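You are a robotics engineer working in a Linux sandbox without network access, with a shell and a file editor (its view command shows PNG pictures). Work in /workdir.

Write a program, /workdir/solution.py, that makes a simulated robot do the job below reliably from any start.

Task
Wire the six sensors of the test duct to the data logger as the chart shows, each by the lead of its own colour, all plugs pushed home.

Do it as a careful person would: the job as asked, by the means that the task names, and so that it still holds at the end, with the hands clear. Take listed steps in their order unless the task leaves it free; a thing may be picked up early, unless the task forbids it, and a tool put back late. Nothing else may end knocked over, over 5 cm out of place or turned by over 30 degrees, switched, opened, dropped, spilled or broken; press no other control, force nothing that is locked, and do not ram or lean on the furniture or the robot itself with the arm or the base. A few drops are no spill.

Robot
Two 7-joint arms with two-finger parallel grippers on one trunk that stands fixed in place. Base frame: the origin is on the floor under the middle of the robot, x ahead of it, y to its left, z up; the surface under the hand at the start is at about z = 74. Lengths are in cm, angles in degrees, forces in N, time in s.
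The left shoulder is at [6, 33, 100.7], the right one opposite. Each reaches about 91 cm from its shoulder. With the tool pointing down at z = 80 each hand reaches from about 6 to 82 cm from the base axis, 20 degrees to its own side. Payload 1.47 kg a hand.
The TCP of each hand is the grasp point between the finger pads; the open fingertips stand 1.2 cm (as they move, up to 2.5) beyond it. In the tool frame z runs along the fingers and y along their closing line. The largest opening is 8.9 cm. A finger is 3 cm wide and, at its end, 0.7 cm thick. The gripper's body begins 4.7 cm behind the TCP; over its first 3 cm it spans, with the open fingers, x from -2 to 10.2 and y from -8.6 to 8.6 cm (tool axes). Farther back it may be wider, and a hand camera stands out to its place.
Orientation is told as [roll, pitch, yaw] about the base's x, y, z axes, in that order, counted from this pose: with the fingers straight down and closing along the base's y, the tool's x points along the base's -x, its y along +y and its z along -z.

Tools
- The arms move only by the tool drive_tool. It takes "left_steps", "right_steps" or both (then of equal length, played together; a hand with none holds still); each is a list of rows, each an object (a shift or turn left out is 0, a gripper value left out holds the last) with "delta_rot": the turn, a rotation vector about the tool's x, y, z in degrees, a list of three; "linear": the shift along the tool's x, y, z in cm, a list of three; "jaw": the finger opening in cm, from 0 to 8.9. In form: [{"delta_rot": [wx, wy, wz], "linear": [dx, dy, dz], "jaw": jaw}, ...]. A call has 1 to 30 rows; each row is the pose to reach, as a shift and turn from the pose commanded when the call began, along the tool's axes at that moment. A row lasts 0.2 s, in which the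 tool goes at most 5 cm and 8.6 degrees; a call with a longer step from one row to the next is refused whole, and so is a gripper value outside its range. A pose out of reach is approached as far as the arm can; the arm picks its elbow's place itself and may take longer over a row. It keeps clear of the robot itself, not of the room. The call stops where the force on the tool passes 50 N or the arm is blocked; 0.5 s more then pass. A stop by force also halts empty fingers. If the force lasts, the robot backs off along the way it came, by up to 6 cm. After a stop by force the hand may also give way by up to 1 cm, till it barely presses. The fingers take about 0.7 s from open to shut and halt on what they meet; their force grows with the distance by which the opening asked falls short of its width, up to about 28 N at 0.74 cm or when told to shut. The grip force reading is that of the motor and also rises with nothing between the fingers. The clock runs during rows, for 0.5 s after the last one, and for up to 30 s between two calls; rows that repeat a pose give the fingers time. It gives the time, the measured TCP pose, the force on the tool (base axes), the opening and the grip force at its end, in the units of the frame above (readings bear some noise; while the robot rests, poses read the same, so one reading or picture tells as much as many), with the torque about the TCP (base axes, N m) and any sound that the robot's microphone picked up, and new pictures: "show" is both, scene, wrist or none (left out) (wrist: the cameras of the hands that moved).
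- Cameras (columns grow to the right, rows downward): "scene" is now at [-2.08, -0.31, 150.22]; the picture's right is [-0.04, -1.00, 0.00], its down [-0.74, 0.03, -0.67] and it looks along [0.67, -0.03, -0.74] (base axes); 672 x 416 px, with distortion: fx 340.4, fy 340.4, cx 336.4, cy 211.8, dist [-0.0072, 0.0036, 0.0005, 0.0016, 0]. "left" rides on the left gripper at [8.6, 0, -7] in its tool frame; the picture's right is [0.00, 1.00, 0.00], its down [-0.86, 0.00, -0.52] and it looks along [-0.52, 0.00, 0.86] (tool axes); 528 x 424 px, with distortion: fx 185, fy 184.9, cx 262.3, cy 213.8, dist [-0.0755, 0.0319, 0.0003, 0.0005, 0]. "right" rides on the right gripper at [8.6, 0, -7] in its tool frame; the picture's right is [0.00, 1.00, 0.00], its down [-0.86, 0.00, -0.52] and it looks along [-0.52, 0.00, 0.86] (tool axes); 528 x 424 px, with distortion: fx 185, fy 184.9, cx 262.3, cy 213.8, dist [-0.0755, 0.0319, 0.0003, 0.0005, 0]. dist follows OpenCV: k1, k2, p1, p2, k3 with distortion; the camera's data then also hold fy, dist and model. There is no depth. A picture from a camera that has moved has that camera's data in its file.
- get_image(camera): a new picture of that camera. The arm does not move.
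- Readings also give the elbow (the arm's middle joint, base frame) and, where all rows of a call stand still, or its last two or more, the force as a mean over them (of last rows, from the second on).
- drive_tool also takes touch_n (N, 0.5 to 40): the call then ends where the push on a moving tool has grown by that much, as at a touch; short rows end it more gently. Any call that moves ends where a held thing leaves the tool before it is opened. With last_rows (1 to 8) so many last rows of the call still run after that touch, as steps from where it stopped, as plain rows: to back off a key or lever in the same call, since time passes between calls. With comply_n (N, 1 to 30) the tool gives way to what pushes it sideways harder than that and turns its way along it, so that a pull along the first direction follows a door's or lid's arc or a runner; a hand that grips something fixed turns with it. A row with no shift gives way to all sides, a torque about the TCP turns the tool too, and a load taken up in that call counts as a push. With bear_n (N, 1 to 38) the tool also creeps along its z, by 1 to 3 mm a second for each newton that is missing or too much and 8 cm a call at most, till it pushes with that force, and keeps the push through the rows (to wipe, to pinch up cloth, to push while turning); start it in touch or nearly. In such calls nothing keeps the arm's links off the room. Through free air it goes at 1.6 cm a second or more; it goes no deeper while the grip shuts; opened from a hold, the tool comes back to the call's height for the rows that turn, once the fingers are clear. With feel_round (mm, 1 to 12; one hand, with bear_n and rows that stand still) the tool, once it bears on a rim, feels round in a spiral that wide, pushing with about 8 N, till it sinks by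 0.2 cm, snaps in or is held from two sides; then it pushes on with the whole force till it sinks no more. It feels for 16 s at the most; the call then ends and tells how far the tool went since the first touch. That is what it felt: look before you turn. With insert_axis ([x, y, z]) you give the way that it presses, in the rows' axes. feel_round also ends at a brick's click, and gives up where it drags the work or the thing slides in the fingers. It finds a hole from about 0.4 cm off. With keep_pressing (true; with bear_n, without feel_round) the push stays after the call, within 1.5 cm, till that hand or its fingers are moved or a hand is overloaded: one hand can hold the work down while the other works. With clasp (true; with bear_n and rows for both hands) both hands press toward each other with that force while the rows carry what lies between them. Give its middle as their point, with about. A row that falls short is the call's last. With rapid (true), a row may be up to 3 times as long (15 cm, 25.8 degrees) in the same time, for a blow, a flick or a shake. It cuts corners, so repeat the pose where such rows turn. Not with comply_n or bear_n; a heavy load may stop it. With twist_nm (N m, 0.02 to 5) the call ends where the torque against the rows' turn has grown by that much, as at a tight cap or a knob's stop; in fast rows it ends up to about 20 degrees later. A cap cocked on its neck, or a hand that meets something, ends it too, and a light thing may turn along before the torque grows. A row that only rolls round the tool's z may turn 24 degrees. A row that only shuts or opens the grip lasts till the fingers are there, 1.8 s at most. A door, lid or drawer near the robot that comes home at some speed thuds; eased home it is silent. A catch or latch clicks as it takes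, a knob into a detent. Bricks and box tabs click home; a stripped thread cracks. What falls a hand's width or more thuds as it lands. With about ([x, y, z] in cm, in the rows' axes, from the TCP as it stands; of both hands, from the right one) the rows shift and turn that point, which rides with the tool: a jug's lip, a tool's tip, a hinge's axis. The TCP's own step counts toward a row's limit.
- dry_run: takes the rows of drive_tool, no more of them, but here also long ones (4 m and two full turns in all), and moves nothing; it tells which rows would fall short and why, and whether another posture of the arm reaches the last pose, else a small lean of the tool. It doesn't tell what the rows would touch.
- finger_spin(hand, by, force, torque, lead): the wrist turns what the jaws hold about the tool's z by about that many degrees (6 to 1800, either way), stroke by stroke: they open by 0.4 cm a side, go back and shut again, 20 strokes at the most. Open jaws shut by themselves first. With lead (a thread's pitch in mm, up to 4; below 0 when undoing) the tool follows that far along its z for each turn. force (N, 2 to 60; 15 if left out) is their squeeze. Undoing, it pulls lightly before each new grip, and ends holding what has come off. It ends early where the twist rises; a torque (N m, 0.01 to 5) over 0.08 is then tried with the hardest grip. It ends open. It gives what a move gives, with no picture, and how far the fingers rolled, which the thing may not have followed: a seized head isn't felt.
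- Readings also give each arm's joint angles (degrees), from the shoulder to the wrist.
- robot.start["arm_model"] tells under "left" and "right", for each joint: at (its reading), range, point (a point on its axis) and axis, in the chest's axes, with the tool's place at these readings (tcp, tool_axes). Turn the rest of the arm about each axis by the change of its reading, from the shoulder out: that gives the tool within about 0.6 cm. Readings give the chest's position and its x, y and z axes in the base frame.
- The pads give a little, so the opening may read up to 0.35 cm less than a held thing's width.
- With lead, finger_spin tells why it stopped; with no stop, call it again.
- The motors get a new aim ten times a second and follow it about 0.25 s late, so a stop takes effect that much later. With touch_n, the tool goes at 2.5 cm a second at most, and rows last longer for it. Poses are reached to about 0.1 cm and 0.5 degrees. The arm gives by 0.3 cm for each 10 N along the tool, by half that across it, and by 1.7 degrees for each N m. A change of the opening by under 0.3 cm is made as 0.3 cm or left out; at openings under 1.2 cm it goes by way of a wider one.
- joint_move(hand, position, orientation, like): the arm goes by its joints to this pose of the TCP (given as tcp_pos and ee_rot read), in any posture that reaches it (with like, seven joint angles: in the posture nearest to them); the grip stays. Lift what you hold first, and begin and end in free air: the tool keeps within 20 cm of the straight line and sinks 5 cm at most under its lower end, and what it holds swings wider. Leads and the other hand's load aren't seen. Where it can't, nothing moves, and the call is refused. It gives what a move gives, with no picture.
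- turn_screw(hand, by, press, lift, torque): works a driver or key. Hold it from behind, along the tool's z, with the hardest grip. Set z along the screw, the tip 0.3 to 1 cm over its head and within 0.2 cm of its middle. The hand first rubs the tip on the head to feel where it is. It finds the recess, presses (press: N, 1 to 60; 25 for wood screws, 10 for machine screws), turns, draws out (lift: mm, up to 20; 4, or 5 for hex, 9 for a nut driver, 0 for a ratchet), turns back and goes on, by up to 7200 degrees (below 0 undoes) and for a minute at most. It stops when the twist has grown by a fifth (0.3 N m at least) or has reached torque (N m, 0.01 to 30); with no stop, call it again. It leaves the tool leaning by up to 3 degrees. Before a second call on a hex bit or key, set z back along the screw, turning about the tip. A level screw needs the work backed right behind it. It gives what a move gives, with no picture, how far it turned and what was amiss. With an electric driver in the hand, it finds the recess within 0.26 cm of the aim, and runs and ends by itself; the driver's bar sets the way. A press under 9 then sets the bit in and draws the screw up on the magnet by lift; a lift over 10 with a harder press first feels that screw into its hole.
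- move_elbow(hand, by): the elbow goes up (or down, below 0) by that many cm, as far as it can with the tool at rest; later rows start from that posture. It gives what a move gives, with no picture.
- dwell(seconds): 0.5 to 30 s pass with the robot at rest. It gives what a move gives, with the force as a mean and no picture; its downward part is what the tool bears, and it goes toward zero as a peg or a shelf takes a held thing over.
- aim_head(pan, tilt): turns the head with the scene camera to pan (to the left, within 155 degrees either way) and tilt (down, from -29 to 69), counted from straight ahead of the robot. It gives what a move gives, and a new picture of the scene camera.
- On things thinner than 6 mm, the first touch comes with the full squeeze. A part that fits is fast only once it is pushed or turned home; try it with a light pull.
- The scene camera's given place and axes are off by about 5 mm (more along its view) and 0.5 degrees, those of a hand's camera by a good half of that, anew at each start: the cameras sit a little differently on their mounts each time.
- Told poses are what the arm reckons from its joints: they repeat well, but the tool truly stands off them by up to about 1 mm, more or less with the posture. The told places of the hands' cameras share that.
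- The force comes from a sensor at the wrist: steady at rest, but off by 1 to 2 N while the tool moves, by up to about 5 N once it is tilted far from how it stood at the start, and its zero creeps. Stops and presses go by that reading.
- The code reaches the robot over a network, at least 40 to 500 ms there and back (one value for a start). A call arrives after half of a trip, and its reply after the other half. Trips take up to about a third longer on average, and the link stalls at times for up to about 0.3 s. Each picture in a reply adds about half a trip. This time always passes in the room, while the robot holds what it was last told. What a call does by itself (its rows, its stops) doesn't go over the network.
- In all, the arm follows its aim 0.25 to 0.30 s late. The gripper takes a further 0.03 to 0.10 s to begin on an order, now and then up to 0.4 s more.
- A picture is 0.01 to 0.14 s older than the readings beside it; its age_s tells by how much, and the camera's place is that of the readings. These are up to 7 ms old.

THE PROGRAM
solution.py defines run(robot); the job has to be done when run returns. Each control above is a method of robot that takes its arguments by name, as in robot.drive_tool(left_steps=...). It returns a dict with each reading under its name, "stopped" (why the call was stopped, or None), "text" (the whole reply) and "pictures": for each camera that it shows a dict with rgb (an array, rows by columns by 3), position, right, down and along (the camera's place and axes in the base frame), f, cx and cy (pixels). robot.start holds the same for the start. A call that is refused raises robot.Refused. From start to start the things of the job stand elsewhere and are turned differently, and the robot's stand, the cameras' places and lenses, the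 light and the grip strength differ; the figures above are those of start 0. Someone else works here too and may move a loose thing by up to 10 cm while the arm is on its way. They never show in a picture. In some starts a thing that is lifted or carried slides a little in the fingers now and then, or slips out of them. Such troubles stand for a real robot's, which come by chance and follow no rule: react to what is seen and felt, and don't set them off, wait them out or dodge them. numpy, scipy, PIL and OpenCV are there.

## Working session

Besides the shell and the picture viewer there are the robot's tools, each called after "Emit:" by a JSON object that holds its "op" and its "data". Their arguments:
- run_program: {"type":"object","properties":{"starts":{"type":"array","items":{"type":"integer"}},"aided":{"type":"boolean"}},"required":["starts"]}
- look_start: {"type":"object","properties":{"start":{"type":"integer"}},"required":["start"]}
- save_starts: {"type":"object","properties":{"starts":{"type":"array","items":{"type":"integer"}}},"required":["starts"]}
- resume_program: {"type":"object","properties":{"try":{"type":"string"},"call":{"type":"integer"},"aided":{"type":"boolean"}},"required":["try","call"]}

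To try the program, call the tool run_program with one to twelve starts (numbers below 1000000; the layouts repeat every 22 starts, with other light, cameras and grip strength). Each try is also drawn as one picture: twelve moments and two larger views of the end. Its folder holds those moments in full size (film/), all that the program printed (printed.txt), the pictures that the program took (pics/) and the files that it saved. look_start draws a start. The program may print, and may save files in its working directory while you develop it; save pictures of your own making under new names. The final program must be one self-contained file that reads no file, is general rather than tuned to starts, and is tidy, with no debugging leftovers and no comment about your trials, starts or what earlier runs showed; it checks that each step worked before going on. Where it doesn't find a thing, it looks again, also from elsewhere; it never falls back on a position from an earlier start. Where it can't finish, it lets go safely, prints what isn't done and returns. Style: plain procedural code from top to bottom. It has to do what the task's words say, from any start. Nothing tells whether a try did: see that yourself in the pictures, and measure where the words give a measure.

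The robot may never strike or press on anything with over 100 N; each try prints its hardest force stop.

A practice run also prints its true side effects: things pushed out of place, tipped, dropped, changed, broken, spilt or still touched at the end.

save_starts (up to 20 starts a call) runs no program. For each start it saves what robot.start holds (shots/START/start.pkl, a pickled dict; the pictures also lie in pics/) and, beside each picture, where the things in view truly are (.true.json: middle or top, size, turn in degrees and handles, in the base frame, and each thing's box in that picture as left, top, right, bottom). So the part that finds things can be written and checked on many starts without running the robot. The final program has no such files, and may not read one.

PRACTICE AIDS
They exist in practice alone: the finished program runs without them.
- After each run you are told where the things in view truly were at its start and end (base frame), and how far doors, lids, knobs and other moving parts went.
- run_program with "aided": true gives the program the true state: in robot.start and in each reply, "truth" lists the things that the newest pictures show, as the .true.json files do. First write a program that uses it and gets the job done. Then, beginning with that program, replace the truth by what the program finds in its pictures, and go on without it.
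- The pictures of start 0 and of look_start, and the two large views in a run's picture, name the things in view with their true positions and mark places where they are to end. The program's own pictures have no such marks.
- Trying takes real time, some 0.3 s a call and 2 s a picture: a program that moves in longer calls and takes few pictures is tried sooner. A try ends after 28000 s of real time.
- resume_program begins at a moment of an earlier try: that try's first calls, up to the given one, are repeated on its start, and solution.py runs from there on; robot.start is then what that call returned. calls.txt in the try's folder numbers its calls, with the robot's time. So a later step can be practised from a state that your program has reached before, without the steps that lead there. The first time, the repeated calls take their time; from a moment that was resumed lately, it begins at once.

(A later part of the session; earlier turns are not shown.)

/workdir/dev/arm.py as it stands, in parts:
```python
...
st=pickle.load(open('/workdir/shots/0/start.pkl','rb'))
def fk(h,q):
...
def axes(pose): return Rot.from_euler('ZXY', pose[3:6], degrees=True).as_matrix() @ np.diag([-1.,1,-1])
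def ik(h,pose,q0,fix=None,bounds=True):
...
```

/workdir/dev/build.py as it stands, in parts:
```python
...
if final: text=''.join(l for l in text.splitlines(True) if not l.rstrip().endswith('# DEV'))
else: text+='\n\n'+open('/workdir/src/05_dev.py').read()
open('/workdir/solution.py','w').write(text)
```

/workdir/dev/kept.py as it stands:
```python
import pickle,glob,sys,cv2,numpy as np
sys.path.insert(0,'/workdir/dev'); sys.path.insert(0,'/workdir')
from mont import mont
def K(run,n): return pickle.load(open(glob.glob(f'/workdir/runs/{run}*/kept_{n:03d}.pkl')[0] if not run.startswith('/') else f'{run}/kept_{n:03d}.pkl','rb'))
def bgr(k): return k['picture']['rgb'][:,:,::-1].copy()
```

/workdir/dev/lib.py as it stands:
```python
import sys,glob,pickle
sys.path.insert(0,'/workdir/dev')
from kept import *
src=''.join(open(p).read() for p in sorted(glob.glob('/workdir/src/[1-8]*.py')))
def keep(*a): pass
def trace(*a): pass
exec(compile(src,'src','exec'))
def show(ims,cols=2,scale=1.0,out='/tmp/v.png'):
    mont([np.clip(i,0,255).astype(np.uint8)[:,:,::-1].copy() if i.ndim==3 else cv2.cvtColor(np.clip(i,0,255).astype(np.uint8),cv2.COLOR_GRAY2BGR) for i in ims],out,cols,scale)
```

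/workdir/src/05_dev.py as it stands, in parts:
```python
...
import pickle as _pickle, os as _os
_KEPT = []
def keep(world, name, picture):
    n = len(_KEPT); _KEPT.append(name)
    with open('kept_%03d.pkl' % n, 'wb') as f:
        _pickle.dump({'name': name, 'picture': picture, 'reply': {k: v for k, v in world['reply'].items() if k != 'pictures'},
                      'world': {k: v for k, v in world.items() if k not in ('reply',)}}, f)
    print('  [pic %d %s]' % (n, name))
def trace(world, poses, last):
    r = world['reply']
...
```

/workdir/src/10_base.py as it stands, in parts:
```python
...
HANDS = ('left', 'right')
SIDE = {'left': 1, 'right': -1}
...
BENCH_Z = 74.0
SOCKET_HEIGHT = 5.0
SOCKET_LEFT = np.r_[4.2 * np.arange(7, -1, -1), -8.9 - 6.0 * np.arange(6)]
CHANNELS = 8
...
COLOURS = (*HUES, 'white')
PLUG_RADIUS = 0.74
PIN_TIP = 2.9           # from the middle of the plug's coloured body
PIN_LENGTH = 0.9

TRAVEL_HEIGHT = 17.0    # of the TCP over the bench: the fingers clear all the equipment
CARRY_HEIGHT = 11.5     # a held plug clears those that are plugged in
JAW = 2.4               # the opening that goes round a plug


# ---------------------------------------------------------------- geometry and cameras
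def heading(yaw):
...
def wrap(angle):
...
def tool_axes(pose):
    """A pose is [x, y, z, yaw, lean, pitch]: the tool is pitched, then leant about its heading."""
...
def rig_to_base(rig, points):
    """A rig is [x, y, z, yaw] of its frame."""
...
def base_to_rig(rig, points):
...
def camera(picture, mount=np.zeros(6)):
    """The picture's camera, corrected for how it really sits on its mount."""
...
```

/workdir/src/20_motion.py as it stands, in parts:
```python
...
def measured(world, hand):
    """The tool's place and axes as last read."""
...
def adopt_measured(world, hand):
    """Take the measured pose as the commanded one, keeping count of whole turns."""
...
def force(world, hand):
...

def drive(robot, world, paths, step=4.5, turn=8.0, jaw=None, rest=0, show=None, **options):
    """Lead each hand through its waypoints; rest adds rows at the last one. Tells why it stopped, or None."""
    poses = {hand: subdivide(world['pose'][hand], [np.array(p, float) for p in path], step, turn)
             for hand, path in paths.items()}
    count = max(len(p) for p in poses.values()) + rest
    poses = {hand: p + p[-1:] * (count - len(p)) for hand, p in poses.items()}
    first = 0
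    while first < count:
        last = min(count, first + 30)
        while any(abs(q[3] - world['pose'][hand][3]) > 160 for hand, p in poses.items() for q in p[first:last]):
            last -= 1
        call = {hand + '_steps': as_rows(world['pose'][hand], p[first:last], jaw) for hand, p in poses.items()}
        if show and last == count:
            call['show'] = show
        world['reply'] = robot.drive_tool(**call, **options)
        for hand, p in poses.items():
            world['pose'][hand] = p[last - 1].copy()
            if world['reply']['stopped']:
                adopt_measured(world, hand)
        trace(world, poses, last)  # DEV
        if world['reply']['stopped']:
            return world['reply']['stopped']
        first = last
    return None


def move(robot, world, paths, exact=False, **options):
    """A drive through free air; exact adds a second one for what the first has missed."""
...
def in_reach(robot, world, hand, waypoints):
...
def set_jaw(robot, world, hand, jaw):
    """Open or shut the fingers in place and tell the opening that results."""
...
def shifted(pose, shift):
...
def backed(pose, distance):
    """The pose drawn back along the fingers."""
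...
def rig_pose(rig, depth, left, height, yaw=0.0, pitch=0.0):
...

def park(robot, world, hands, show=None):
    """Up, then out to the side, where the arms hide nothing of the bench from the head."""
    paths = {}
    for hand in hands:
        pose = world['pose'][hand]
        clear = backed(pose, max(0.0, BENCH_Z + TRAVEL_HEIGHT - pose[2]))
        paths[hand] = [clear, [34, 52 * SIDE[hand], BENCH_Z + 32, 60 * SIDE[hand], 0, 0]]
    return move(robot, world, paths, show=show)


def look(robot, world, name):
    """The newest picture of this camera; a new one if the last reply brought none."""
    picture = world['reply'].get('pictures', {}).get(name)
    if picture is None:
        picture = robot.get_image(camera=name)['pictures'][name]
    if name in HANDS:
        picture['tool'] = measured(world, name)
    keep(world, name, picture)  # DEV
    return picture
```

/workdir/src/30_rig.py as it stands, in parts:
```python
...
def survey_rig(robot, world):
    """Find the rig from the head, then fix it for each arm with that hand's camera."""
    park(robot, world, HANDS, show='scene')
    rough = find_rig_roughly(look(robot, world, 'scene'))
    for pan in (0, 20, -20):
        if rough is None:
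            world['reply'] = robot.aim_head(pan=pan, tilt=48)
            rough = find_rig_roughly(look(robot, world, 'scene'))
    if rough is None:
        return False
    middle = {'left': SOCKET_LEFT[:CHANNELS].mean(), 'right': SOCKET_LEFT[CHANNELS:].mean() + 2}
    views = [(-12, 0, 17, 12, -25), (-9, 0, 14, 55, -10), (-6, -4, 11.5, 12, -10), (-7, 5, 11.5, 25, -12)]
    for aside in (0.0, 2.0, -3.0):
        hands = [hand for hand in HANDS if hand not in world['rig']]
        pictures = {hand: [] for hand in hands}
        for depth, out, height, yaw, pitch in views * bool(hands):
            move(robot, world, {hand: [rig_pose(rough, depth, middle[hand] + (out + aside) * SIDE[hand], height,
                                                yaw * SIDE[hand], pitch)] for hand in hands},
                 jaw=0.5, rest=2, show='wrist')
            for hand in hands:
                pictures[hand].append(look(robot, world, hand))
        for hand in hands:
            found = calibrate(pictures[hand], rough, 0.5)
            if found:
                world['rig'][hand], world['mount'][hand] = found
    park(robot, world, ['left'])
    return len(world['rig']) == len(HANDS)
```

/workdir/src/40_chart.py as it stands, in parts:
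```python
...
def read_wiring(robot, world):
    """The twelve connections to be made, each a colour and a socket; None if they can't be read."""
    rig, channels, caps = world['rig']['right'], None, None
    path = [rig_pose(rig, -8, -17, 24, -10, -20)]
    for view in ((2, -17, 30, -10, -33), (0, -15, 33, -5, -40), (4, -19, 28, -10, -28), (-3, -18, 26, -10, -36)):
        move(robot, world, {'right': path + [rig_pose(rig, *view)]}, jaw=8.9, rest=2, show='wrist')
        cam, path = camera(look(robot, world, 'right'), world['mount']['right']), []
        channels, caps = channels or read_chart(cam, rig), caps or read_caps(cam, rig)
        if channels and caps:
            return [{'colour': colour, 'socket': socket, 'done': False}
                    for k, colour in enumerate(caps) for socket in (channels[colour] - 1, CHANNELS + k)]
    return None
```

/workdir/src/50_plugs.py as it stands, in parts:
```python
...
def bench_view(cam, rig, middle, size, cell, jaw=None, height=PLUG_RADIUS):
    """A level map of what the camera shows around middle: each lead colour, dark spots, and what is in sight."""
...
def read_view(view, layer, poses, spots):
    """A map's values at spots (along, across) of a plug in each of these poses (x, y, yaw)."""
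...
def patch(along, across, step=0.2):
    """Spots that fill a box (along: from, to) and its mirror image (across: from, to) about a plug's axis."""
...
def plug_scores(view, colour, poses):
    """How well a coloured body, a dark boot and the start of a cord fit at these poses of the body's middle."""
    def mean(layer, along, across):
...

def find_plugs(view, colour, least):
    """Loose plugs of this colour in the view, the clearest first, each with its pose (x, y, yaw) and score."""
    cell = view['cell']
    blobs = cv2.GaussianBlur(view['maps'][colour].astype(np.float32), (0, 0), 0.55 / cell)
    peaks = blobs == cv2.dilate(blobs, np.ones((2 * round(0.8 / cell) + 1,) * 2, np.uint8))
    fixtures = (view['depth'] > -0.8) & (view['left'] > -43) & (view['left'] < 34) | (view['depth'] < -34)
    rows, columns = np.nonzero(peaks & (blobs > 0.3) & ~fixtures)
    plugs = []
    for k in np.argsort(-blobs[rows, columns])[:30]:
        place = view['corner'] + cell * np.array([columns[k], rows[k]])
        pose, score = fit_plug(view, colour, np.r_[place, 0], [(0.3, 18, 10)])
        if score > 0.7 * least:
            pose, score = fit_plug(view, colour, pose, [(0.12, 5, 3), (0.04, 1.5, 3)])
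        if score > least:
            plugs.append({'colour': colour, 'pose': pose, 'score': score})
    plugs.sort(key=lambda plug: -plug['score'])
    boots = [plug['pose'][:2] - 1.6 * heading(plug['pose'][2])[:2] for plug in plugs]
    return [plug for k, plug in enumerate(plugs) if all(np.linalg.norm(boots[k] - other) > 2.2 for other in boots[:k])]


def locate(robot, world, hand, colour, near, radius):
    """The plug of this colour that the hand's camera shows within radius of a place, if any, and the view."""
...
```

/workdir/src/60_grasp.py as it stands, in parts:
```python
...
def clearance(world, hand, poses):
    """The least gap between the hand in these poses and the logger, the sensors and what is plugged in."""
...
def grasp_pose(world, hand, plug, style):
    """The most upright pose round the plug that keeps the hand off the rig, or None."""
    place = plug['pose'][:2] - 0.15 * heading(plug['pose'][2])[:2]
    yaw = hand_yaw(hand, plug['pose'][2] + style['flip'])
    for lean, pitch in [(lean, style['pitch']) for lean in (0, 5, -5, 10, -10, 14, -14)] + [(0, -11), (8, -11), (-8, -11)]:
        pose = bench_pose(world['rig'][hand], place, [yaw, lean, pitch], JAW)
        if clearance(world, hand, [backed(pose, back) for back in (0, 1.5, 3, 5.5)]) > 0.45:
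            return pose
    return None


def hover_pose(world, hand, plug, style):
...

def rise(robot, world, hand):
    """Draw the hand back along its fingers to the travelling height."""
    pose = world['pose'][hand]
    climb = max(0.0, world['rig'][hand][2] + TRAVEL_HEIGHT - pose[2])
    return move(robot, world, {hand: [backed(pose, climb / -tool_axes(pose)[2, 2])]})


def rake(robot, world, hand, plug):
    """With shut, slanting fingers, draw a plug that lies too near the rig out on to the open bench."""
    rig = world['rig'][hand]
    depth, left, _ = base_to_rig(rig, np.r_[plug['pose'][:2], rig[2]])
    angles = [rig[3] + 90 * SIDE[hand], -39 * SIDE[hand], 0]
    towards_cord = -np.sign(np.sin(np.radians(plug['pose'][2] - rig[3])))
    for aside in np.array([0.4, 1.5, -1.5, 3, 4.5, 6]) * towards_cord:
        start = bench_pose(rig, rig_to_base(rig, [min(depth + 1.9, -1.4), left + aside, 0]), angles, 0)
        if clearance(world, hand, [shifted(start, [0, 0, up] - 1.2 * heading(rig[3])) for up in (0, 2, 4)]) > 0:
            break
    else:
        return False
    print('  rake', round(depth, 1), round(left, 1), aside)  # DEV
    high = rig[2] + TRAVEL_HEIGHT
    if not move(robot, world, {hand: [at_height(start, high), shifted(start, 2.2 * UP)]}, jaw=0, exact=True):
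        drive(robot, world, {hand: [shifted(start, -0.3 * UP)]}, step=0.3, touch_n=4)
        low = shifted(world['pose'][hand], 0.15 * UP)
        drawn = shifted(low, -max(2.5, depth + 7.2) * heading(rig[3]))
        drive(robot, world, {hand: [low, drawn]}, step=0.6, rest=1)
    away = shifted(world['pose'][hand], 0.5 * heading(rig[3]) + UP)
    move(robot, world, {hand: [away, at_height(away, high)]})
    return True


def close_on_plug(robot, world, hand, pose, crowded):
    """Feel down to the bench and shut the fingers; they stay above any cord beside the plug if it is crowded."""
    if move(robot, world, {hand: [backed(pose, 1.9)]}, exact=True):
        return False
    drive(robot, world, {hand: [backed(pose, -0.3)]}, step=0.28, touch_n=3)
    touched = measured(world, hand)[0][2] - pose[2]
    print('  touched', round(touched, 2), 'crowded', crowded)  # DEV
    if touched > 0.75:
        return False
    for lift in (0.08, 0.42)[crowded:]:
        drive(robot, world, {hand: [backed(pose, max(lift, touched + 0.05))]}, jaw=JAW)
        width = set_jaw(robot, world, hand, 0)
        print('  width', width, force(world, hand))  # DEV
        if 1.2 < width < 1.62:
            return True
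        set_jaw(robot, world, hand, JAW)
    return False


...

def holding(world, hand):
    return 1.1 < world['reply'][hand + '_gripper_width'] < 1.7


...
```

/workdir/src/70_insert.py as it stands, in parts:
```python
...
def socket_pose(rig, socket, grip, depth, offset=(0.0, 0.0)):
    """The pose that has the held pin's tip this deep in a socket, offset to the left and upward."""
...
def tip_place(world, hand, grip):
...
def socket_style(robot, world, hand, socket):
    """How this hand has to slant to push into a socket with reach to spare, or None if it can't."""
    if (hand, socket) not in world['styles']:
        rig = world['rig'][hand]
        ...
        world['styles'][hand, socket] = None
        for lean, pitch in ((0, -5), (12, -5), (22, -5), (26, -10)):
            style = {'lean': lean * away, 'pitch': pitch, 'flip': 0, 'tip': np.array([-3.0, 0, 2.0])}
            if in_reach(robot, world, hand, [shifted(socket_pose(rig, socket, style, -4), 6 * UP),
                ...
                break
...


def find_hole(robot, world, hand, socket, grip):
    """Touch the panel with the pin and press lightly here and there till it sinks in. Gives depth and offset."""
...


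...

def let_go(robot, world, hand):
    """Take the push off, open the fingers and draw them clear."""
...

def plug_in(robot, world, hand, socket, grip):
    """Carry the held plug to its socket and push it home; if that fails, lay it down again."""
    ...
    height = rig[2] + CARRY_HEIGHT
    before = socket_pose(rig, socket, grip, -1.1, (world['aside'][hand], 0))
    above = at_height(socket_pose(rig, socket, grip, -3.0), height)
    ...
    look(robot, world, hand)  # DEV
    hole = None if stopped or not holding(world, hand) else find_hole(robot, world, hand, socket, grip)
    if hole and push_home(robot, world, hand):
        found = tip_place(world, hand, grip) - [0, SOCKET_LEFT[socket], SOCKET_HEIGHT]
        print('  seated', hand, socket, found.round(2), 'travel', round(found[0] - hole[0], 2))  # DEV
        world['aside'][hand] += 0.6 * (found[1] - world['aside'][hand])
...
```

```bash
cd /workdir && cat > /tmp/t.py <<'EOF'
import sys; sys.path.insert(0,'/workdir/dev')
from arm import *
np.set_printoptions(suppress=True,precision=0,linewidth=150)
print(st['arm_model']['left']['range'], st['arm_model']['right']['range'])
for h,s in (('left',1),('right',-1)):
  for p in ([48,62*s,102,90*s,0,0],[52,60*s,102,70*s,0,0],[54,58*s,100,60*s,0,0],[56,58*s,102,60*s,0,0]):
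    for q0 in ([-97,16,70,100,-15,75,-114],[-40,20,20,100,-5,75,-130],[0,20,-20,100,5,70,-130]):
        q,e=ik(h,np.array(p,float),np.array(q0,float)); print(h,p,q,round(e,2),fk(h,q)[2][3])
EOF
python3 /tmp/t.py; grep '^    ' runs/008_start0/printed.txt | awk '{print}' | sed 's/err.*j \[/j [/' | sed -n '12,75p' | cut -c1-110 | awk 'NR%3==0'
```

```text
[[-175.0, 175.0], [-116.0, 118.0], [-175.0, 175.0], [-3.0, 181.0], [-175.0, 175.0], [-95.0, 178.0], [-175.0, 175.0]] [[-175.0, 175.0], [-116.0, 118.0], [-175.0, 175.0], [-3.0, 181.0], [-175.0, 175.0], [-95.0, 178.0], [-175.0, 175.0]]
left [48, 62, 102, 90, 0, 0] [ -97.   16.   70.  100.  -15.   75. -114.] 0.0 [ 10.  43. 128.]
left [48, 62, 102, 90, 0, 0] [ -47.    6.   13.  101.   -2.   73. -123.] 0.0 [ 13.  38. 129.]
left [48, 62, 102, 90, 0, 0] [  -8.    7.  -29.  101.    4.   73. -127.] 0.0 [ 14.  37. 129.]
left [52, 60, 102, 70, 0, 0] [ -87.   24.   69.   94.  -23.   78. -125.] 0.0 [ 12.  46. 127.]
left [52, 60, 102, 70, 0, 0] [ -46.   11.   17.   95.   -3.   74. -138.] 0.0 [ 15.  40. 128.]
left [52, 60, 102, 70, 0, 0] [  -8.   12.  -25.   95.    5.   74. -144.] 0.0 [ 16.  37. 128.]
left [54, 58, 100, 60, 0, 0] [ -83.   27.   69.   95.  -26.   76. -130.] 0.0 [ 13.  47. 126.]
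left [54, 58, 100, 60, 0, 0] [ -44.   13.   19.   96.   -5.   72. -144.] 0.0 [ 15.  40. 128.]
left [54, 58, 100, 60, 0, 0] [  -7.   14.  -23.   96.    6.   72. -151.] 0.0 [ 17.  37. 128.]
left [56, 58, 102, 60, 0, 0] [ -76.   30.   66.   87.  -28.   81. -129.] 0.0 [ 15.  48. 125.]
left [56, 58, 102, 60, 0, 0] [ -43.   17.   20.   88.   -6.   76. -143.] 0.0 [ 17.  41. 127.]
left [56, 58, 102, 60, 0, 0] [  -8.   17.  -22.   88.    7.   76. -151.] 0.0 [ 19.  37. 127.]
right [48, -62, 102, -90, 0, 0] [ -97.   16.   70.  100.  -15.   75. -114.] 0.0 [ 10. -43. 128.]
right [48, -62, 102, -90, 0, 0] [ -47.    6.   13.  101.   -2.   73. -123.] 0.0 [ 13. -38. 129.]
right [48, -62, 102, -90, 0, 0] [  -8.    7.  -29.  101.    4.   73. -127.] 0.0 [ 14. -37. 129.]
right [52, -60, 102, -70, 0, 0] [ -87.   24.   69.   94.  -23.   78. -125.] 0.0 [ 12. -46. 127.]
right [52, -60, 102, -70, 0, 0] [ -46.   11.   17.   95.   -3.   74. -138.] 0.0 [ 15. -40. 128.]
right [52, -60, 102, -70, 0, 0] [  -8.   12.  -25.   95.    5.   74. -144.] 0.0 [ 16. -37. 128.]
right [54, -58, 100, -60, 0, 0] [ -83.   27.   69.   95.  -26.   76. -130.] 0.0 [ 13. -47. 126.]
right [54, -58, 100, -60, 0, 0] [ -44.   13.   19.   96.   -5.   72. -144.] 0.0 [ 15. -40. 128.]
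right [54, -58, 100, -60, 0, 0] [  -7.   14.  -23.   96.    6.   72. -151.] 0.0 [ 17. -37. 128.]
right [56, -58, 102, -60, 0, 0] [ -76.   30.   66.   87.  -28.   81. -129.] 0.0 [ 15. -48. 125.]
right [56, -58, 102, -60, 0, 0] [ -43.   17.   20.   88.   -6.   76. -143.] 0.0 [ 17. -41. 127.]
right [56, -58, 102, -60, 0, 0] [  -8.   17.  -22.   88.    7.   76. -151.] 0.0 [ 19. -37. 127.]
    26.4 r 34.08 -52.03 105.94 -60 0 -0 j [28, -43, -43, 126, -28, 88, -126] 
    31.3 r 63.38 -39.36 78.48 -92 0 -5 j [33, 44, -44, 101, 32, 49, -112] 
    35.2 r 63.38 -39.51 76.71 -92 0 -5 j [31, 45, -42, 101, 32, 48, -113] 
    41.8 r 66.10 -15.02 81.02 -0 0 -5 j [32, 39, -19, 92, 14, 47, -171] 
    47.4 r 68.85 -15.02 81.02 -0 0 -5 j [30, 43, -18, 85, 14, 50, -172] 
    50.7 r 68.46 -15.01 80.97 -0 0 -5 j [28, 42, -15, 86, 11, 48, -170] 
    58.1 l 34.12 51.97 106.12 60 -0 -0 j [25, -41, -41, 126, -26, 87, -128] 
    63.2 l 59.18 31.10 78.51 87 0 -5 j [34, 31, -32, 113, 17, 41, -100] 
    67.2 l 59.19 31.26 76.70 87 0 -5 j [32, 33, -30, 113, 18, 39, -101] 
    73.6 l 66.19 4.09 81.00 0 0 -5 j [34, 46, -10, 78, 6, 52, -157] 
    78.9 l 69.03 4.09 81.00 0 0 -5 j [31, 51, -9, 69, 6, 58, -157] 
    82.4 l 68.64 4.05 80.96 0 0 -5 j [31, 51, -9, 69, 6, 56, -158] 
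    91.4 l 33.96 51.89 106.15 60 -0 -0 j [10, -35, -32, 127, -18, 83, -136] 
    98.9 l 66.21 31.58 76.07 90 -39 0 j [1, 35, 3, 127, 8, -21, -96] stopped in row 7 (left hand): the force o
    103.1 l 64.09 31.52 90.99 90 -39 -0 j [15, 10, -12, 134, 10, -3, -96] 
    108.4 l 64.23 32.00 78.77 110 -10 -5 j [26, 33, -25, 109, 8, 33, -70] 
    112.9 l 64.47 32.26 76.98 110 -10 -5 j [26, 36, -25, 108, 10, 32, -72] 
    121.5 l 68.14 29.27 81.36 0 0 -5 j [-3, 36, 8, 95, -7, 45, -172] 
    125.3 l 68.55 29.25 81.35 0 0 -5 j [-3, 37, 8, 93, -8, 46, -172] 
    130.4 l 34.00 52.00 106.00 60 0 0 j [-24, -28, -8, 128, -4, 80, -150] 
    136.3 r 55.40 -41.81 82.07 -98 0 -5 j [16, 19, -25, 120, 4, 42, -93] 
```

```bash
cd /workdir && cat > /tmp/t2.py <<'EOF'
import sys; sys.path.insert(0,'/workdir/dev')
from lib import *
ims=[cv2.imread(glob.glob(f'/workdir/shots/{s}/pics/*scene.png')[0])[:,:,::-1] for s in (1,5,9,13,14,18)]
show(ims,3,0.7)
EOF
python3 /tmp/t2.py
```

```text
(no output)
```

View /tmp/v.png

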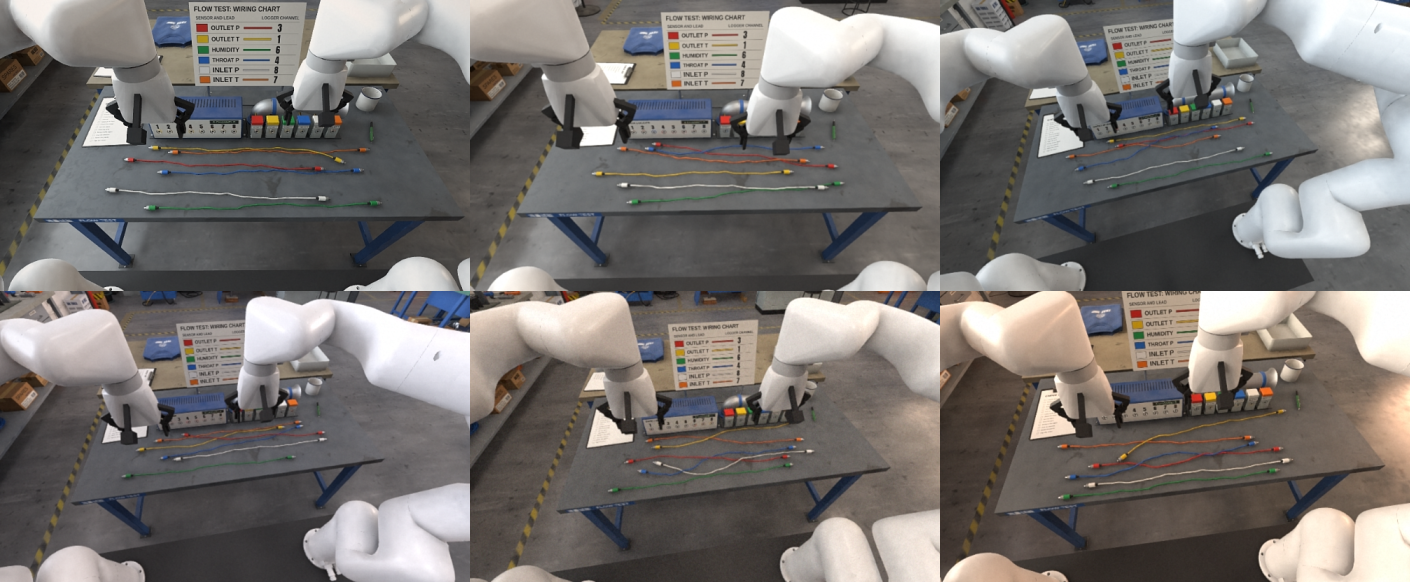

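```bash
cd /workdir && cat > /tmp/t.py <<'EOF'
import sys; sys.path.insert(0,'/workdir/dev')
from arm import *
np.set_printoptions(suppress=True,precision=0,linewidth=150)
def follow(h,q,a,b,n=14):
    mn=999
    for t in np.linspace(0,1,n)[1:]:
        q,e=ik(h,np.array(a)*(1-t)+np.array(b)*t,q); mn=min(mn,abs(q[1]))
    return q,e,mn
for h,s,way in (('right',-1,[[42,-45,91,-90,0,-5],[42,-45,77,-90,0,-5],[66,-39,81,0,0,-5],[66,-39,91,0,0,-5]]),('right',-1,[[32,-35,91,-90,0,-5],[32,-35,77,-90,0,-5],[56,-50,81,0,0,-5],[56,-50,91,0,0,-5]]),('left',1,[[32,25,91,90,0,-5],[32,25,77,90,0,-5],[56,30,81,0,0,-5],[56,30,91,0,0,-5]]),('left',1,[[62,25,91,90,0,-5],[62,25,77,90,0,-5],[68,0,81,0,0,-5],[68,0,91,0,0,-5]])):
  for P,q0 in (([48,62*s,102,90*s,0,0],[-97,16,70,100,-15,75,-114]),([54,58*s,100,60*s,0,0],[-83,27,69,95,-26,76,-130])):
    q=np.array(q0,float); a=P; out=[]
    for b in way+[P]:
        q,e,mn=follow(h,q,a,b); a=b; out.append('%s e%.1f m%.0f'%(q[[0,1,2,6]],e,mn))
    print(h,*out)
EOF
python3 /tmp/t.py
```

```text
right [ -81.  -30.   61. -128.] e0.0 m0 [-123.  -20.  112. -128.] e0.0 m17 [-175.  -32.  172. -175.] e4.3 m20 [-175.  -23.  172. -175.] e4.5 m23 [-175.   -8.  137. -129.] e0.0 m8
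right [-138.   25.  125.  -83.] e0.0 m10 [-137.  -12.  123. -114.] e0.0 m1 [-175.  -32.  172. -175.] e4.3 m13 [-175.  -23.  172. -175.] e4.5 m23 [-175.  -15.  143. -154.] e0.0 m15
right [ -55.  -61.   49. -127.] e0.0 m5 [ -65.  -40.   81. -132.] e0.0 m40 [-175.  -18.  162. -175.] e7.8 m11 [-175.   -6.  162. -175.] e8.1 m6 [-175.   -8.  137. -129.] e0.0 m6
right [-146.   47.  148.  -66.] e0.0 m16 [-143.   17.  133.  -63.] e0.0 m17 [-175.  -18.  162. -175.] e7.8 m1 [-175.   -6.  162. -175.] e8.1 m6 [-175.  -15.  143. -154.] e0.0 m7
left [ -44.  -65.   56. -111.] e0.0 m4 [ -52.  -55.   87. -117.] e0.0 m55 [-171.  -16.  175. -175.] e0.7 m15 [-171.   -6.  175. -175.] e0.5 m6 [-175.   -8.  137. -129.] e0.0 m0
left [-132.   39.  154.  -51.] e0.0 m15 [-130.   12.  145.  -51.] e0.0 m12 [-171.  -16.  175. -175.] e0.7 m1 [-171.   -6.  175. -175.] e0.5 m6 [-175.  -16.  143. -154.] e0.0 m5
left [-36.  35.  57. -58.] e0.0 m12 [-30.  46.  48. -51.] e0.0 m35 [   1.   68.   57. -129.] e0.0 m47 [   4.   62.   59. -133.] e0.0 m62 [-103.   26.   83. -106.] e0.0 m25
left [-35.  34.  56. -59.] e0.0 m23 [-29.  46.  46. -51.] e0.0 m34 [   2.   67.   56. -130.] e0.0 m47 [   4.   61.   58. -133.] e0.0 m61 [ -85.   31.   74. -127.] e0.0 m29
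```

```bash
cd /workdir && cat > /tmp/t.py <<'EOF'
import sys; sys.path.insert(0,'/workdir/dev')
from arm import *
np.set_printoptions(suppress=True,precision=0,linewidth=150)
def jac(h,q):
    p,R,_=fk(h,q); J=[]
    for i in range(7):
        d=np.zeros(7); d[i]=0.01; p2,R2,_=fk(h,q+d)
        J.append(np.r_[p2-p,Rot.from_matrix(R2@R.T).as_rotvec(degrees=True)*.5]/0.01)
    return p,R,np.array(J).T
def follow(h,q,a,b,n=25):
    mn=999; q=q.copy(); mx=np.zeros(7)
    for t in np.linspace(0,1,n)[1:]:
        g=np.array(a)*(1-t)+np.array(b)*t
        for _ in range(2):
            p,R,J=jac(h,q); e=np.r_[g[:3]-p,Rot.from_matrix(axes(g)@R.T).as_rotvec(degrees=True)*.5]
            q=q+J.T@np.linalg.solve(J@J.T+1e-4*np.eye(6),e)
        mn=min(mn,q[1]); mx=np.maximum(mx,abs(q))
    return q,mx,mn
ways=(('right',-1,[[42,-45,91,-90,0,-5],[42,-45,77,-90,0,-5],[66,-39,81,0,0,-5],[66,-39,91,0,0,-5]]),('right',-1,[[30,-35,91,-90,0,-5],[30,-35,77,-90,0,-5],[56,-52,81,0,0,-5],[56,-52,91,0,0,-5]]),('left',1,[[30,15,91,90,0,-5],[30,15,77,90,0,-5],[56,34,81,0,0,-5],[56,34,91,0,0,-5]]),('left',1,[[62,25,91,90,0,-5],[62,25,77,90,0,-5],[68,0,81,0,0,-5],[68,0,91,0,0,-5]]))
for j2 in (35,50,65):
  for h,s,way in ways:
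    P=[48,60*s,102,75*s,0,0]
    q,e=ik(h,np.array(P,float),np.array([-97,j2,70,100,-15,75,-114.]),(1,j2)); a=P; out=[]; MX=np.zeros(7); MN=99
    q00=q
    for b in way+[P]:
        q,mx,mn=follow(h,q,a,b); a=b; out.append('%s'%(q[[0,1,2]])); MX=np.maximum(MX,mx); MN=min(MN,mn)
    print(h[0],out[1],out[2],out[4],'max',MX,'minj2 %.0f'%MN)
  print(j2,q00,fk(h,q00)[2][3])
EOF
python3 /tmp/t.py
```

```text
r [-91.  22.  70.] [-55.  57.  66.] [-106.   27.   88.] max [127.  57. 117. 146.  59.  81. 156.] minj2 20
r [-141.   25.  126.] [-78.  43.  63.] [-102.   14.   76.] max [144.  55. 146. 172.  50.  81. 175.] minj2 13
l [-115.    5.  152.] [-150.  -19.  148.] [-161.   -7.  125.] max [161.  42. 158. 161.  34.  81. 194.] minj2 -19
l [-34.  50.  53.] [-0. 70. 61.] [-106.   36.   94.] max [106.  70.  97. 110.  61.  85. 132.] minj2 28
35 [-106.   35.   93.  101.  -35.   83. -112.] [  6.  50. 125.]
r [-101.   47.   82.] [-59.  67.  76.] [-104.   45.   98.] max [116.  67. 111. 143.  71.  91. 152.] minj2 45
r [-125.   39.  108.] [-85.  59.  77.] [-106.   35.   93.] max [133.  62. 138. 170.  68.  91. 165.] minj2 35
l [-93.   7. 129.] [-140.  -22.  138.] [-149.  -10.  111.] max [149.  51. 143. 160.  48.  91. 199.] minj2 -22
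l [-39.  57.  63.] [-2. 73. 68.] [-103.   48.  100.] max [103.  73. 102. 108.  68.  91. 131.] minj2 43
50 [-103.   50.  101.  100.  -49.   92. -103.] [  6.  55. 120.]
r [-103.   72.   88.] [-61.  79.  87.] [-99.  61. 107.] max [107.  79. 112. 142.  84. 104. 149.] minj2 61
r [-117.   65.   98.] [-88.  75.  87.] [-102.   53.  103.] max [121.  75. 130. 168.  82. 103. 159.] minj2 53
l [-64.  24.  95.] [-71.  54.  78.] [-106.   38.   94.] max [106.  67. 129. 158.  66. 103. 144.] minj2 24
l [-45.  70.  75.] [-3. 79. 78.] [-98.  63. 108.] max [ 98.  79. 110. 106.  78. 103. 130.] minj2 59
65 [-97.  65. 110.  98. -62. 104. -96.] [  8.  59. 115.]
```

```bash
cd /workdir && python3 - <<'EOF'
import re
def sub(path, old, new):
    t=open(path).read(); assert t.count(old)==1,(path,old,t.count(old)); open(path,'w').write(t.replace(old,new))
sub('src/10_base.py','''PIN_TIP = 2.9           # from the middle of the plug's coloured body
PIN_LENGTH = 0.9
''','''PIN_TIP = 2.7           # from the middle of the plug's coloured body
SEATED_DEPTH = 1.0      # of the pin's tip in its socket
''')
sub('src/10_base.py','''JAW = 2.4               # the opening that goes round a plug
''','''JAW = 2.4               # the opening that goes round a plug
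ELBOW_OUT = [-99, 60, 107, 99, -58, 100, -98]       # a parked arm's joints: all the bench is in easy reach
''')
sub('src/20_motion.py','turn=8.0','turn=7.8')
t=open('src/20_motion.py').read()
a=t.index('def park('); b=t.index('def look(')
t=t[:a]+'''def rise(robot, world, hand):
    """Draw the hand back along its fingers to the travelling height."""
    pose = world['pose'][hand]
    climb = BENCH_Z + TRAVEL_HEIGHT - pose[2]
    if climb > 0.5:
        move(robot, world, {hand: [backed(pose, climb / -tool_axes(pose)[2, 2])]})


def park(robot, world, hands):
    """Up, then out to the side, where the arms hide nothing of the bench from the head."""
    poses = {hand: np.array([48, 60 * SIDE[hand], BENCH_Z + 28, 75 * SIDE[hand], 0, 0]) for hand in hands}
    for hand in hands:
        rise(robot, world, hand)
    move(robot, world, {hand: [poses[hand]] for hand in hands})
    for hand in hands:
        if np.abs(np.array(world['reply'][hand + '_joint angles']) - ELBOW_OUT).max() > 20:
            try:
                world['reply'] = robot.joint_move(hand=hand, position=poses[hand][:3].tolist(),
                                                  orientation=[0, 0, float(poses[hand][3])], like=ELBOW_OUT)
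                world['pose'][hand] = poses[hand]
                adopt_measured(world, hand)
                print('  posture', hand, world['reply'][hand + '_joint angles'], world['reply']['stopped'])  # DEV
            except robot.Refused as refusal:
                print(f'The {hand} arm keeps its posture: {refusal}')


'''+t[b:]
open('src/20_motion.py','w').write(t)
sub('src/30_rig.py',"park(robot, world, HANDS, show='scene')","park(robot, world, HANDS)")

t=open('src/60_grasp.py').read()
a=t.index('def rise('); b=t.index('def rake(')
t=t[:a]+t[b:]
t=t.replace("plug['pose'][2] + style['flip']","plug['pose'][2]")
a=t.index('def close_on_plug('); b=t.index('def holding(')
t=t[:a]+'''def feel_down(robot, world, hand, pose, height):
    """Lower the open fingers to this height over a pose, or till they touch. Tells the height reached."""
    if not move(robot, world, {hand: [backed(pose, 1.9)]}, exact=True):
        drive(robot, world, {hand: [backed(pose, height)]}, step=0.28, touch_n=3)
    return measured(world, hand)[0][2] - pose[2]


def close_on_plug(robot, world, hand, pose, crowded):
    """Feel down to the bench and shut the fingers; they stay above any cord beside the plug if it is crowded."""
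    touched = feel_down(robot, world, hand, pose, -0.3)
    print('  touched', round(touched, 2), 'crowded', crowded)  # DEV
    if touched > 0.7:
        return False
    drive(robot, world, {hand: [backed(pose, max(0.42 if crowded else 0.08, touched + 0.05))]})
    width = set_jaw(robot, world, hand, 0)
    print('  width', width, force(world, hand))  # DEV
    if 1.25 < width < 1.52:
        return True
    set_jaw(robot, world, hand, JAW)
    return False


def nudge(robot, world, hand, plug, view, pose):
    """Straddle a crowded plug, above the cords, and shove it aside to where the bench is clearer."""
    def busy(along, across):
        spots = patch(along, across, 0.15)
        values = read_view(view, view['busy'], plug['pose'], spots)[0]
        return np.array([values[spots[:, 1] > 0].mean(), values[spots[:, 1] < 0].mean()])

    ahead, leftward = heading(plug['pose'][2]), heading(plug['pose'][2] + 90)
    shoves = np.array([2.3 * leftward, -2.3 * leftward])
    costs = busy((-2, 2), (0.95, 1.9)) + busy((-2.5, 2.5), (1.9, 3.9))
    for k, shove in enumerate(shoves):
        depth = base_to_rig(world['rig'][hand], pose[:3] + shove)[0]
        costs[k] += (clearance(world, hand, [backed(shifted(pose, shove), up) for up in (0, 3, 6)]) < 0.45) + (depth < -31)
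    if costs.min() >= 1:
        return
    for along in sorted((0, -1.6, 1.6, -2.8, 2.8),
                        key=lambda along: busy((along - 1.6, along + 1.6), (1.1, 2.0)).sum() + 0.12 * abs(along))[:3]:
        start = shifted(pose, along * ahead)
        if clearance(world, hand, [backed(start, 0.7), backed(shifted(start, shoves[costs.argmin()]), 0.7)]) < 0.3:
            continue
        move(robot, world, {hand: [backed(world['pose'][hand], 2.0)]})
        height = feel_down(robot, world, hand, start, 0.7)
        print('  nudge', costs.round(2), along, round(height, 2))  # DEV
        if height < 1.0:
            low = backed(start, height + 0.05)
            drive(robot, world, {hand: [low, shifted(low, shoves[costs.argmin()])]}, step=0.4, rest=1)
            return


def pick_up(robot, world, hand, plug, style):
    """Look at the plug from above and from close by, and grip it. Gives its pin's tip in the tool's frame, or None."""
    for attempt in range(5):
        rise(robot, world, hand)
        if move(robot, world, {hand: [hover_pose(world, hand, plug, style)]}, jaw=JAW, rest=1, show='wrist'):
            return None
        found = locate(robot, world, hand, plug['colour'], plug['pose'], 12)[0]
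        if found is None:
            world['phantoms'] += [plug] * (attempt == 0)
            return None
        plug, pose = found, grasp_pose(world, hand, found, style)
        if pose is None:
            if not rake(robot, world, hand, plug):
                return None
            continue
        if move(robot, world, {hand: [backed(pose, 13), backed(pose, 5.5)]}, rest=1, show='wrist'):
            return None
        found, view = locate(robot, world, hand, plug['colour'], plug['pose'], 1.5)
        if found is None or abs(wrap(found['pose'][2] - plug['pose'][2])) > 15:
            continue
        plug, pose = found, grasp_pose(world, hand, found, style)
        if pose is None:
            continue
        beside = read_view(view, view['busy'], plug['pose'], patch((-1.8, 1.5), (1.0, 1.7), 0.14)).mean()
        print('  grasp', pose.round(2), 'beside', round(float(beside), 3))  # DEV
        if close_on_plug(robot, world, hand, pose, beside > 0.03):
            place, axes = measured(world, hand)
            tip = np.r_[plug['pose'][:2], world['rig'][hand][2] + PLUG_RADIUS] + PIN_TIP * heading(plug['pose'][2])
            return {**style, 'tip': (axes.T @ (tip - place)) * [1, 0, 1], 'pitch': pose[5], 'from': pose}
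        nudge(robot, world, hand, plug, view, pose)
    return None


'''+t[b:]
open('src/60_grasp.py','w').write(t)

sub('src/70_insert.py',"'flip': 0, 'tip': np.array([-3.0, 0, 2.0])","'tip': np.array([-3.0, 0, 1.7])")
t=open('src/70_insert.py').read()
a=t.index('def find_hole('); b=t.index('def let_go(')
t=t[:a]+'''def snapped(world):
    return 'snap' in world['reply']['text']


def find_hole(robot, world, hand, socket, grip):
    """Touch the panel with the pin and press lightly here and there till it sinks in."""
    rig = world['rig'][hand]
    offset = np.array([world['aside'][hand], 0.0])
    touched = drive(robot, world, {hand: [socket_pose(rig, socket, grip, 1.6, offset)]}, step=0.2, touch_n=3)
    face = tip_place(world, hand, grip)[0]
    print('  face', round(face, 2), force(world, hand), bool(touched))  # DEV
    if snapped(world):
        return True
    if not touched or not holding(world, hand) or face < -1.0:
        return False
    path = []
    for spot in offset + 0.36 * np.array([(0, 0), (0, 1), (0, -1), (1, 0), (-1, 0), (0, 2), (0, -2), (1, 1), (-1, 1),
                                          (1, -1), (-1, -1), (0, 3), (0, -3)]):
        path += [socket_pose(rig, socket, grip, face - 0.4, spot)] * bool(path) * 2
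        drive(robot, world, {hand: path + [socket_pose(rig, socket, grip, face + 0.75, spot)]}, step=0.25, rest=1)
        sunk = tip_place(world, hand, grip)[0] - face
        print('  probe', spot.round(2), round(sunk, 2), force(world, hand))  # DEV
        if not holding(world, hand):
            return False
        if snapped(world) or sunk > 0.1:
            return True
        face = min(face, face + sunk)
        path = [socket_pose(rig, socket, grip, face - 0.4, spot)] * 2
    return False


def push_home(robot, world, hand):
    """Push on along the socket, harder and harder, till the plug snaps in."""
    inward = heading(world['rig'][hand][3])
    for advance in [0.5] + [0.25] * 8:
        if snapped(world) or -force(world, hand) @ inward > 42 or not holding(world, hand):
            break
        if drive(robot, world, {hand: [shifted(world['pose'][hand], advance * inward)]}, step=0.2, rest=1):
            break
        print('  push', base_to_rig(world['rig'][hand], measured(world, hand)[0]).round(2), force(world, hand), snapped(world))  # DEV
    return snapped(world)


'''+t[b:]
t=t.replace('''    hole = None if stopped or not holding(world, hand) else find_hole(robot, world, hand, socket, grip)
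    if hole and push_home(robot, world, hand):''','''    if (not stopped and holding(world, hand) and find_hole(robot, world, hand, socket, grip)
            and push_home(robot, world, hand)):''').replace(", 'travel', round(found[0] - hole[0], 2))",")")
t=t.replace("socket_pose(rig, socket, grip, -1.1, (world","socket_pose(rig, socket, grip, -1.3, (world")
open('src/70_insert.py','w').write(t)
EOF
cat > src/80_check.py <<'EOF'


# ---------------------------------------------------------------- checking the sockets

def seated_gap(cam, rig, end):
    """How far the plug in this socket is from home, or None if the picture shows no such plug there."""
    home = rig_to_base(rig, [SEATED_DEPTH - PIN_TIP, SOCKET_LEFT[end['socket']], 0])
    view = bench_view(cam, rig, home, (20, 20), 0.1, JAW, SOCKET_HEIGHT)
    gaps = np.arange(-0.4, 1.9, 0.05)
    poses = np.array([np.r_[home[:2] - gap * heading(rig[3])[:2], rig[3]] for gap in gaps])
    scores = plug_scores(view, end['colour'], poses)
    print('  check', end['colour'], end['socket'], round(gaps[scores.argmax()], 2), round(scores.max(), 2))  # DEV
    return gaps[scores.argmax()] if scores.max() > 0.8 else None


def inspect(robot, world):
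    """Look down on every socket and note how far its plug is from home."""
    stations = {'left': (SOCKET_LEFT[1:3].mean(), SOCKET_LEFT[5:7].mean()),
                'right': (SOCKET_LEFT[CHANNELS + 1], SOCKET_LEFT[CHANNELS + 4])}
    for hand in HANDS:
        rig, cams = world['rig'][hand], []
        for left in stations[hand]:
            move(robot, world, {hand: [rig_pose(rig, -4, left, TRAVEL_HEIGHT, 0, -12)]}, jaw=JAW, rest=1, show='wrist')
            cams.append(camera(look(robot, world, hand), world['mount'][hand]))
        for end in world['ends']:
            if own_hand(end['socket']) == hand:
                nearest = np.abs(np.array(stations[hand]) - SOCKET_LEFT[end['socket']]).argmin()
                end['gap'] = seated_gap(cams[nearest], rig, end)
        park(robot, world, [hand])
EOF
cat > src/90_run.py <<'EOF'


# ---------------------------------------------------------------- the job

def own_hand(socket):
    return 'left' if socket < CHANNELS else 'right'


def belief(world, plug):
    """A sighting's score, less for each time that a closer look found no such plug at that place."""
    return plug['score'] - 0.5 * sum(other['colour'] == plug['colour']
                                     and np.linalg.norm(other['pose'][:2] - plug['pose'][:2]) < 4
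                                     for other in world['phantoms'])


def pair_up(world, plugs):
    """Give each open connection one of the plugs seen: of two loose ends, the left one goes to the logger."""
    rig, pairs = world['rig']['left'], []
    for colour in COLOURS:
        ends = [end for end in world['ends'] if end['colour'] == colour and not end['done']]
        seen = sorted((plug for plug in plugs if plug['colour'] == colour and belief(world, plug) > 0.5),
                      key=lambda plug: -belief(world, plug))[:len(ends)]
        for plug in seen:
            plug['depth'], plug['left'], _ = base_to_rig(rig, np.r_[plug['pose'][:2], rig[2]])
        if len(seen) < len(ends) and seen and seen[0]['left'] < -5:
            ends = ends[1:]
        pairs += zip(ends, sorted(seen, key=lambda plug: -plug['left']))
    return [(end, plug) for end, plug in pairs if end['tries'] < 7]


def next_pair(world, pairs):
    """Work outward from the rig, and don't fill a socket over a plug that still lies under it."""
    def cost(pair):
        end, plug = pair
        covered = [other['depth'] > -11 and abs(other['left'] - SOCKET_LEFT[end['socket']]) < 5
                   for _, other in pairs if other is not plug]
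        return -plug['depth'] + 12 * sum(covered) + 10 * end['tries'] + 30 * (belief(world, plug) < 0.9)
    return min(pairs, key=cost)


def open_colours(world):
    return sorted({end['colour'] for end in world['ends'] if not end['done']})


def loose_plugs(robot, world):
    """The loose plugs of the leads not yet connected, as the head sees them."""
    rig = world['rig']['left']
    view = bench_view(camera(look(robot, world, 'scene')), rig, rig_to_base(rig, [-13, -5, 0]), (48, 140), 0.2)
    return [plug for colour in open_colours(world) for plug in find_plugs(view, colour, 0.65)]


def search_bench(robot, world):
    """The loose plugs of the leads not yet connected, as the hands' cameras see them on a sweep over the bench."""
    plugs = []
    for hand, stations in (('left', (40, 20, 0)), ('right', (-52, -34, -16))):
        rig = world['rig'][hand]
        for left in stations:
            move(robot, world, {hand: [rig_pose(rig, -11, left, TRAVEL_HEIGHT + 4, 0, 5)]}, jaw=JAW, rest=1, show='wrist')
            cam = camera(look(robot, world, hand), world['mount'][hand])
            view = bench_view(cam, rig, rig_to_base(rig, [-16, left, 0]), (40, 32), 0.1, JAW)
            plugs += [plug for colour in open_colours(world) for plug in find_plugs(view, colour, 0.95)]
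        park(robot, world, [hand])
    return distinct(plugs, 4.0)


def connect(robot, world, end, plug):
    """Take this plug to its socket. Tells whether it has snapped in."""
    for hand in sorted(HANDS, key=lambda hand: hand != own_hand(end['socket'])):
        style = socket_style(robot, world, hand, end['socket'])
        if style and in_reach(robot, world, hand, [hover_pose(world, hand, plug, style),
                                                   backed(hover_pose(world, hand, plug, style), -14)]):
            break
    else:
        return False
    grip = pick_up(robot, world, hand, plug, style)
    done = bool(grip) and plug_in(robot, world, hand, end['socket'], grip)
    park(robot, world, [hand])
    return done


def run(robot):
    world = {'reply': robot.start, 'pose': {hand: np.zeros(6) for hand in HANDS}, 'rig': {}, 'mount': {},
             'aside': {hand: 0.0 for hand in HANDS}, 'styles': {}, 'phantoms': []}
    for hand in HANDS:
        adopt_measured(world, hand)
    if not survey_rig(robot, world):
        print('Nothing is wired: the logger and the sensors were not found.')
        return
    world['ends'] = read_wiring(robot, world)
    park(robot, world, ['right'])
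    if world['ends'] is None:
        print('Nothing is wired: the chart could not be read.')
        return
    for _ in range(30):
        if not open_colours(world):
            break
        pairs = pair_up(world, loose_plugs(robot, world)) or pair_up(world, search_bench(robot, world))
        if not pairs:
            break
        end, plug = next_pair(world, pairs)
        print('NEXT', round(world['reply']['time']), end['colour'], end['socket'], plug['pose'].round(1), round(plug['score'], 2), len(pairs))  # DEV
        end['tries'] += 1
        end['done'] = connect(robot, world, end, plug)
    inspect(robot, world)
    summary(world)  # DEV
EOF
python3 - <<'EOF'
def sub(path, old, new):
    t=open(path).read(); assert t.count(old)==1,(path,old,t.count(old)); open(path,'w').write(t.replace(old,new))
sub('/workdir/src/40_chart.py',"'done': False}","'done': False, 'tries': 0}")
sub('/workdir/src/50_plugs.py','''    plugs.sort(key=lambda plug: -plug['score'])
    boots = [plug['pose'][:2] - 1.6 * heading(plug['pose'][2])[:2] for plug in plugs]
    return [plug for k, plug in enumerate(plugs) if all(np.linalg.norm(boots[k] - other) > 2.2 for other in boots[:k])]
''','''    return distinct(plugs, 2.2)
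''')
sub('/workdir/src/50_plugs.py','''def find_plugs(''','''def distinct(plugs, apart):
    """The clearest of each group of sightings that show one and the same plug."""
    plugs = sorted(plugs, key=lambda plug: -plug['score'])
    boots = [plug['pose'][:2] - 1.6 * heading(plug['pose'][2])[:2] for plug in plugs]
    return [plug for k, plug in enumerate(plugs)
            if all(other['colour'] != plug['colour'] or np.linalg.norm(boots[k] - boot) > apart
                   for other, boot in zip(plugs[:k], boots))]


def find_plugs(''')
sub('/workdir/src/05_dev.py','_KEPT = []\n','''_KEPT = []
import builtins as _b
def print(*a):
    with open('log.txt', 'a') as f:
        _b.print(*a, file=f)
def summary(world):
    _b.print('DONE', sum(e['done'] for e in world['ends']), 'tries', sum(e['tries'] for e in world['ends']), 'gaps', [e.get('gap') if e.get('gap') is None else round(float(e['gap']), 2) for e in world['ends']])
''')
EOF
python3 dev/build.py && python3 -c "import ast;ast.parse(open('/workdir/solution.py').read())"
```

```text
(no output)
```

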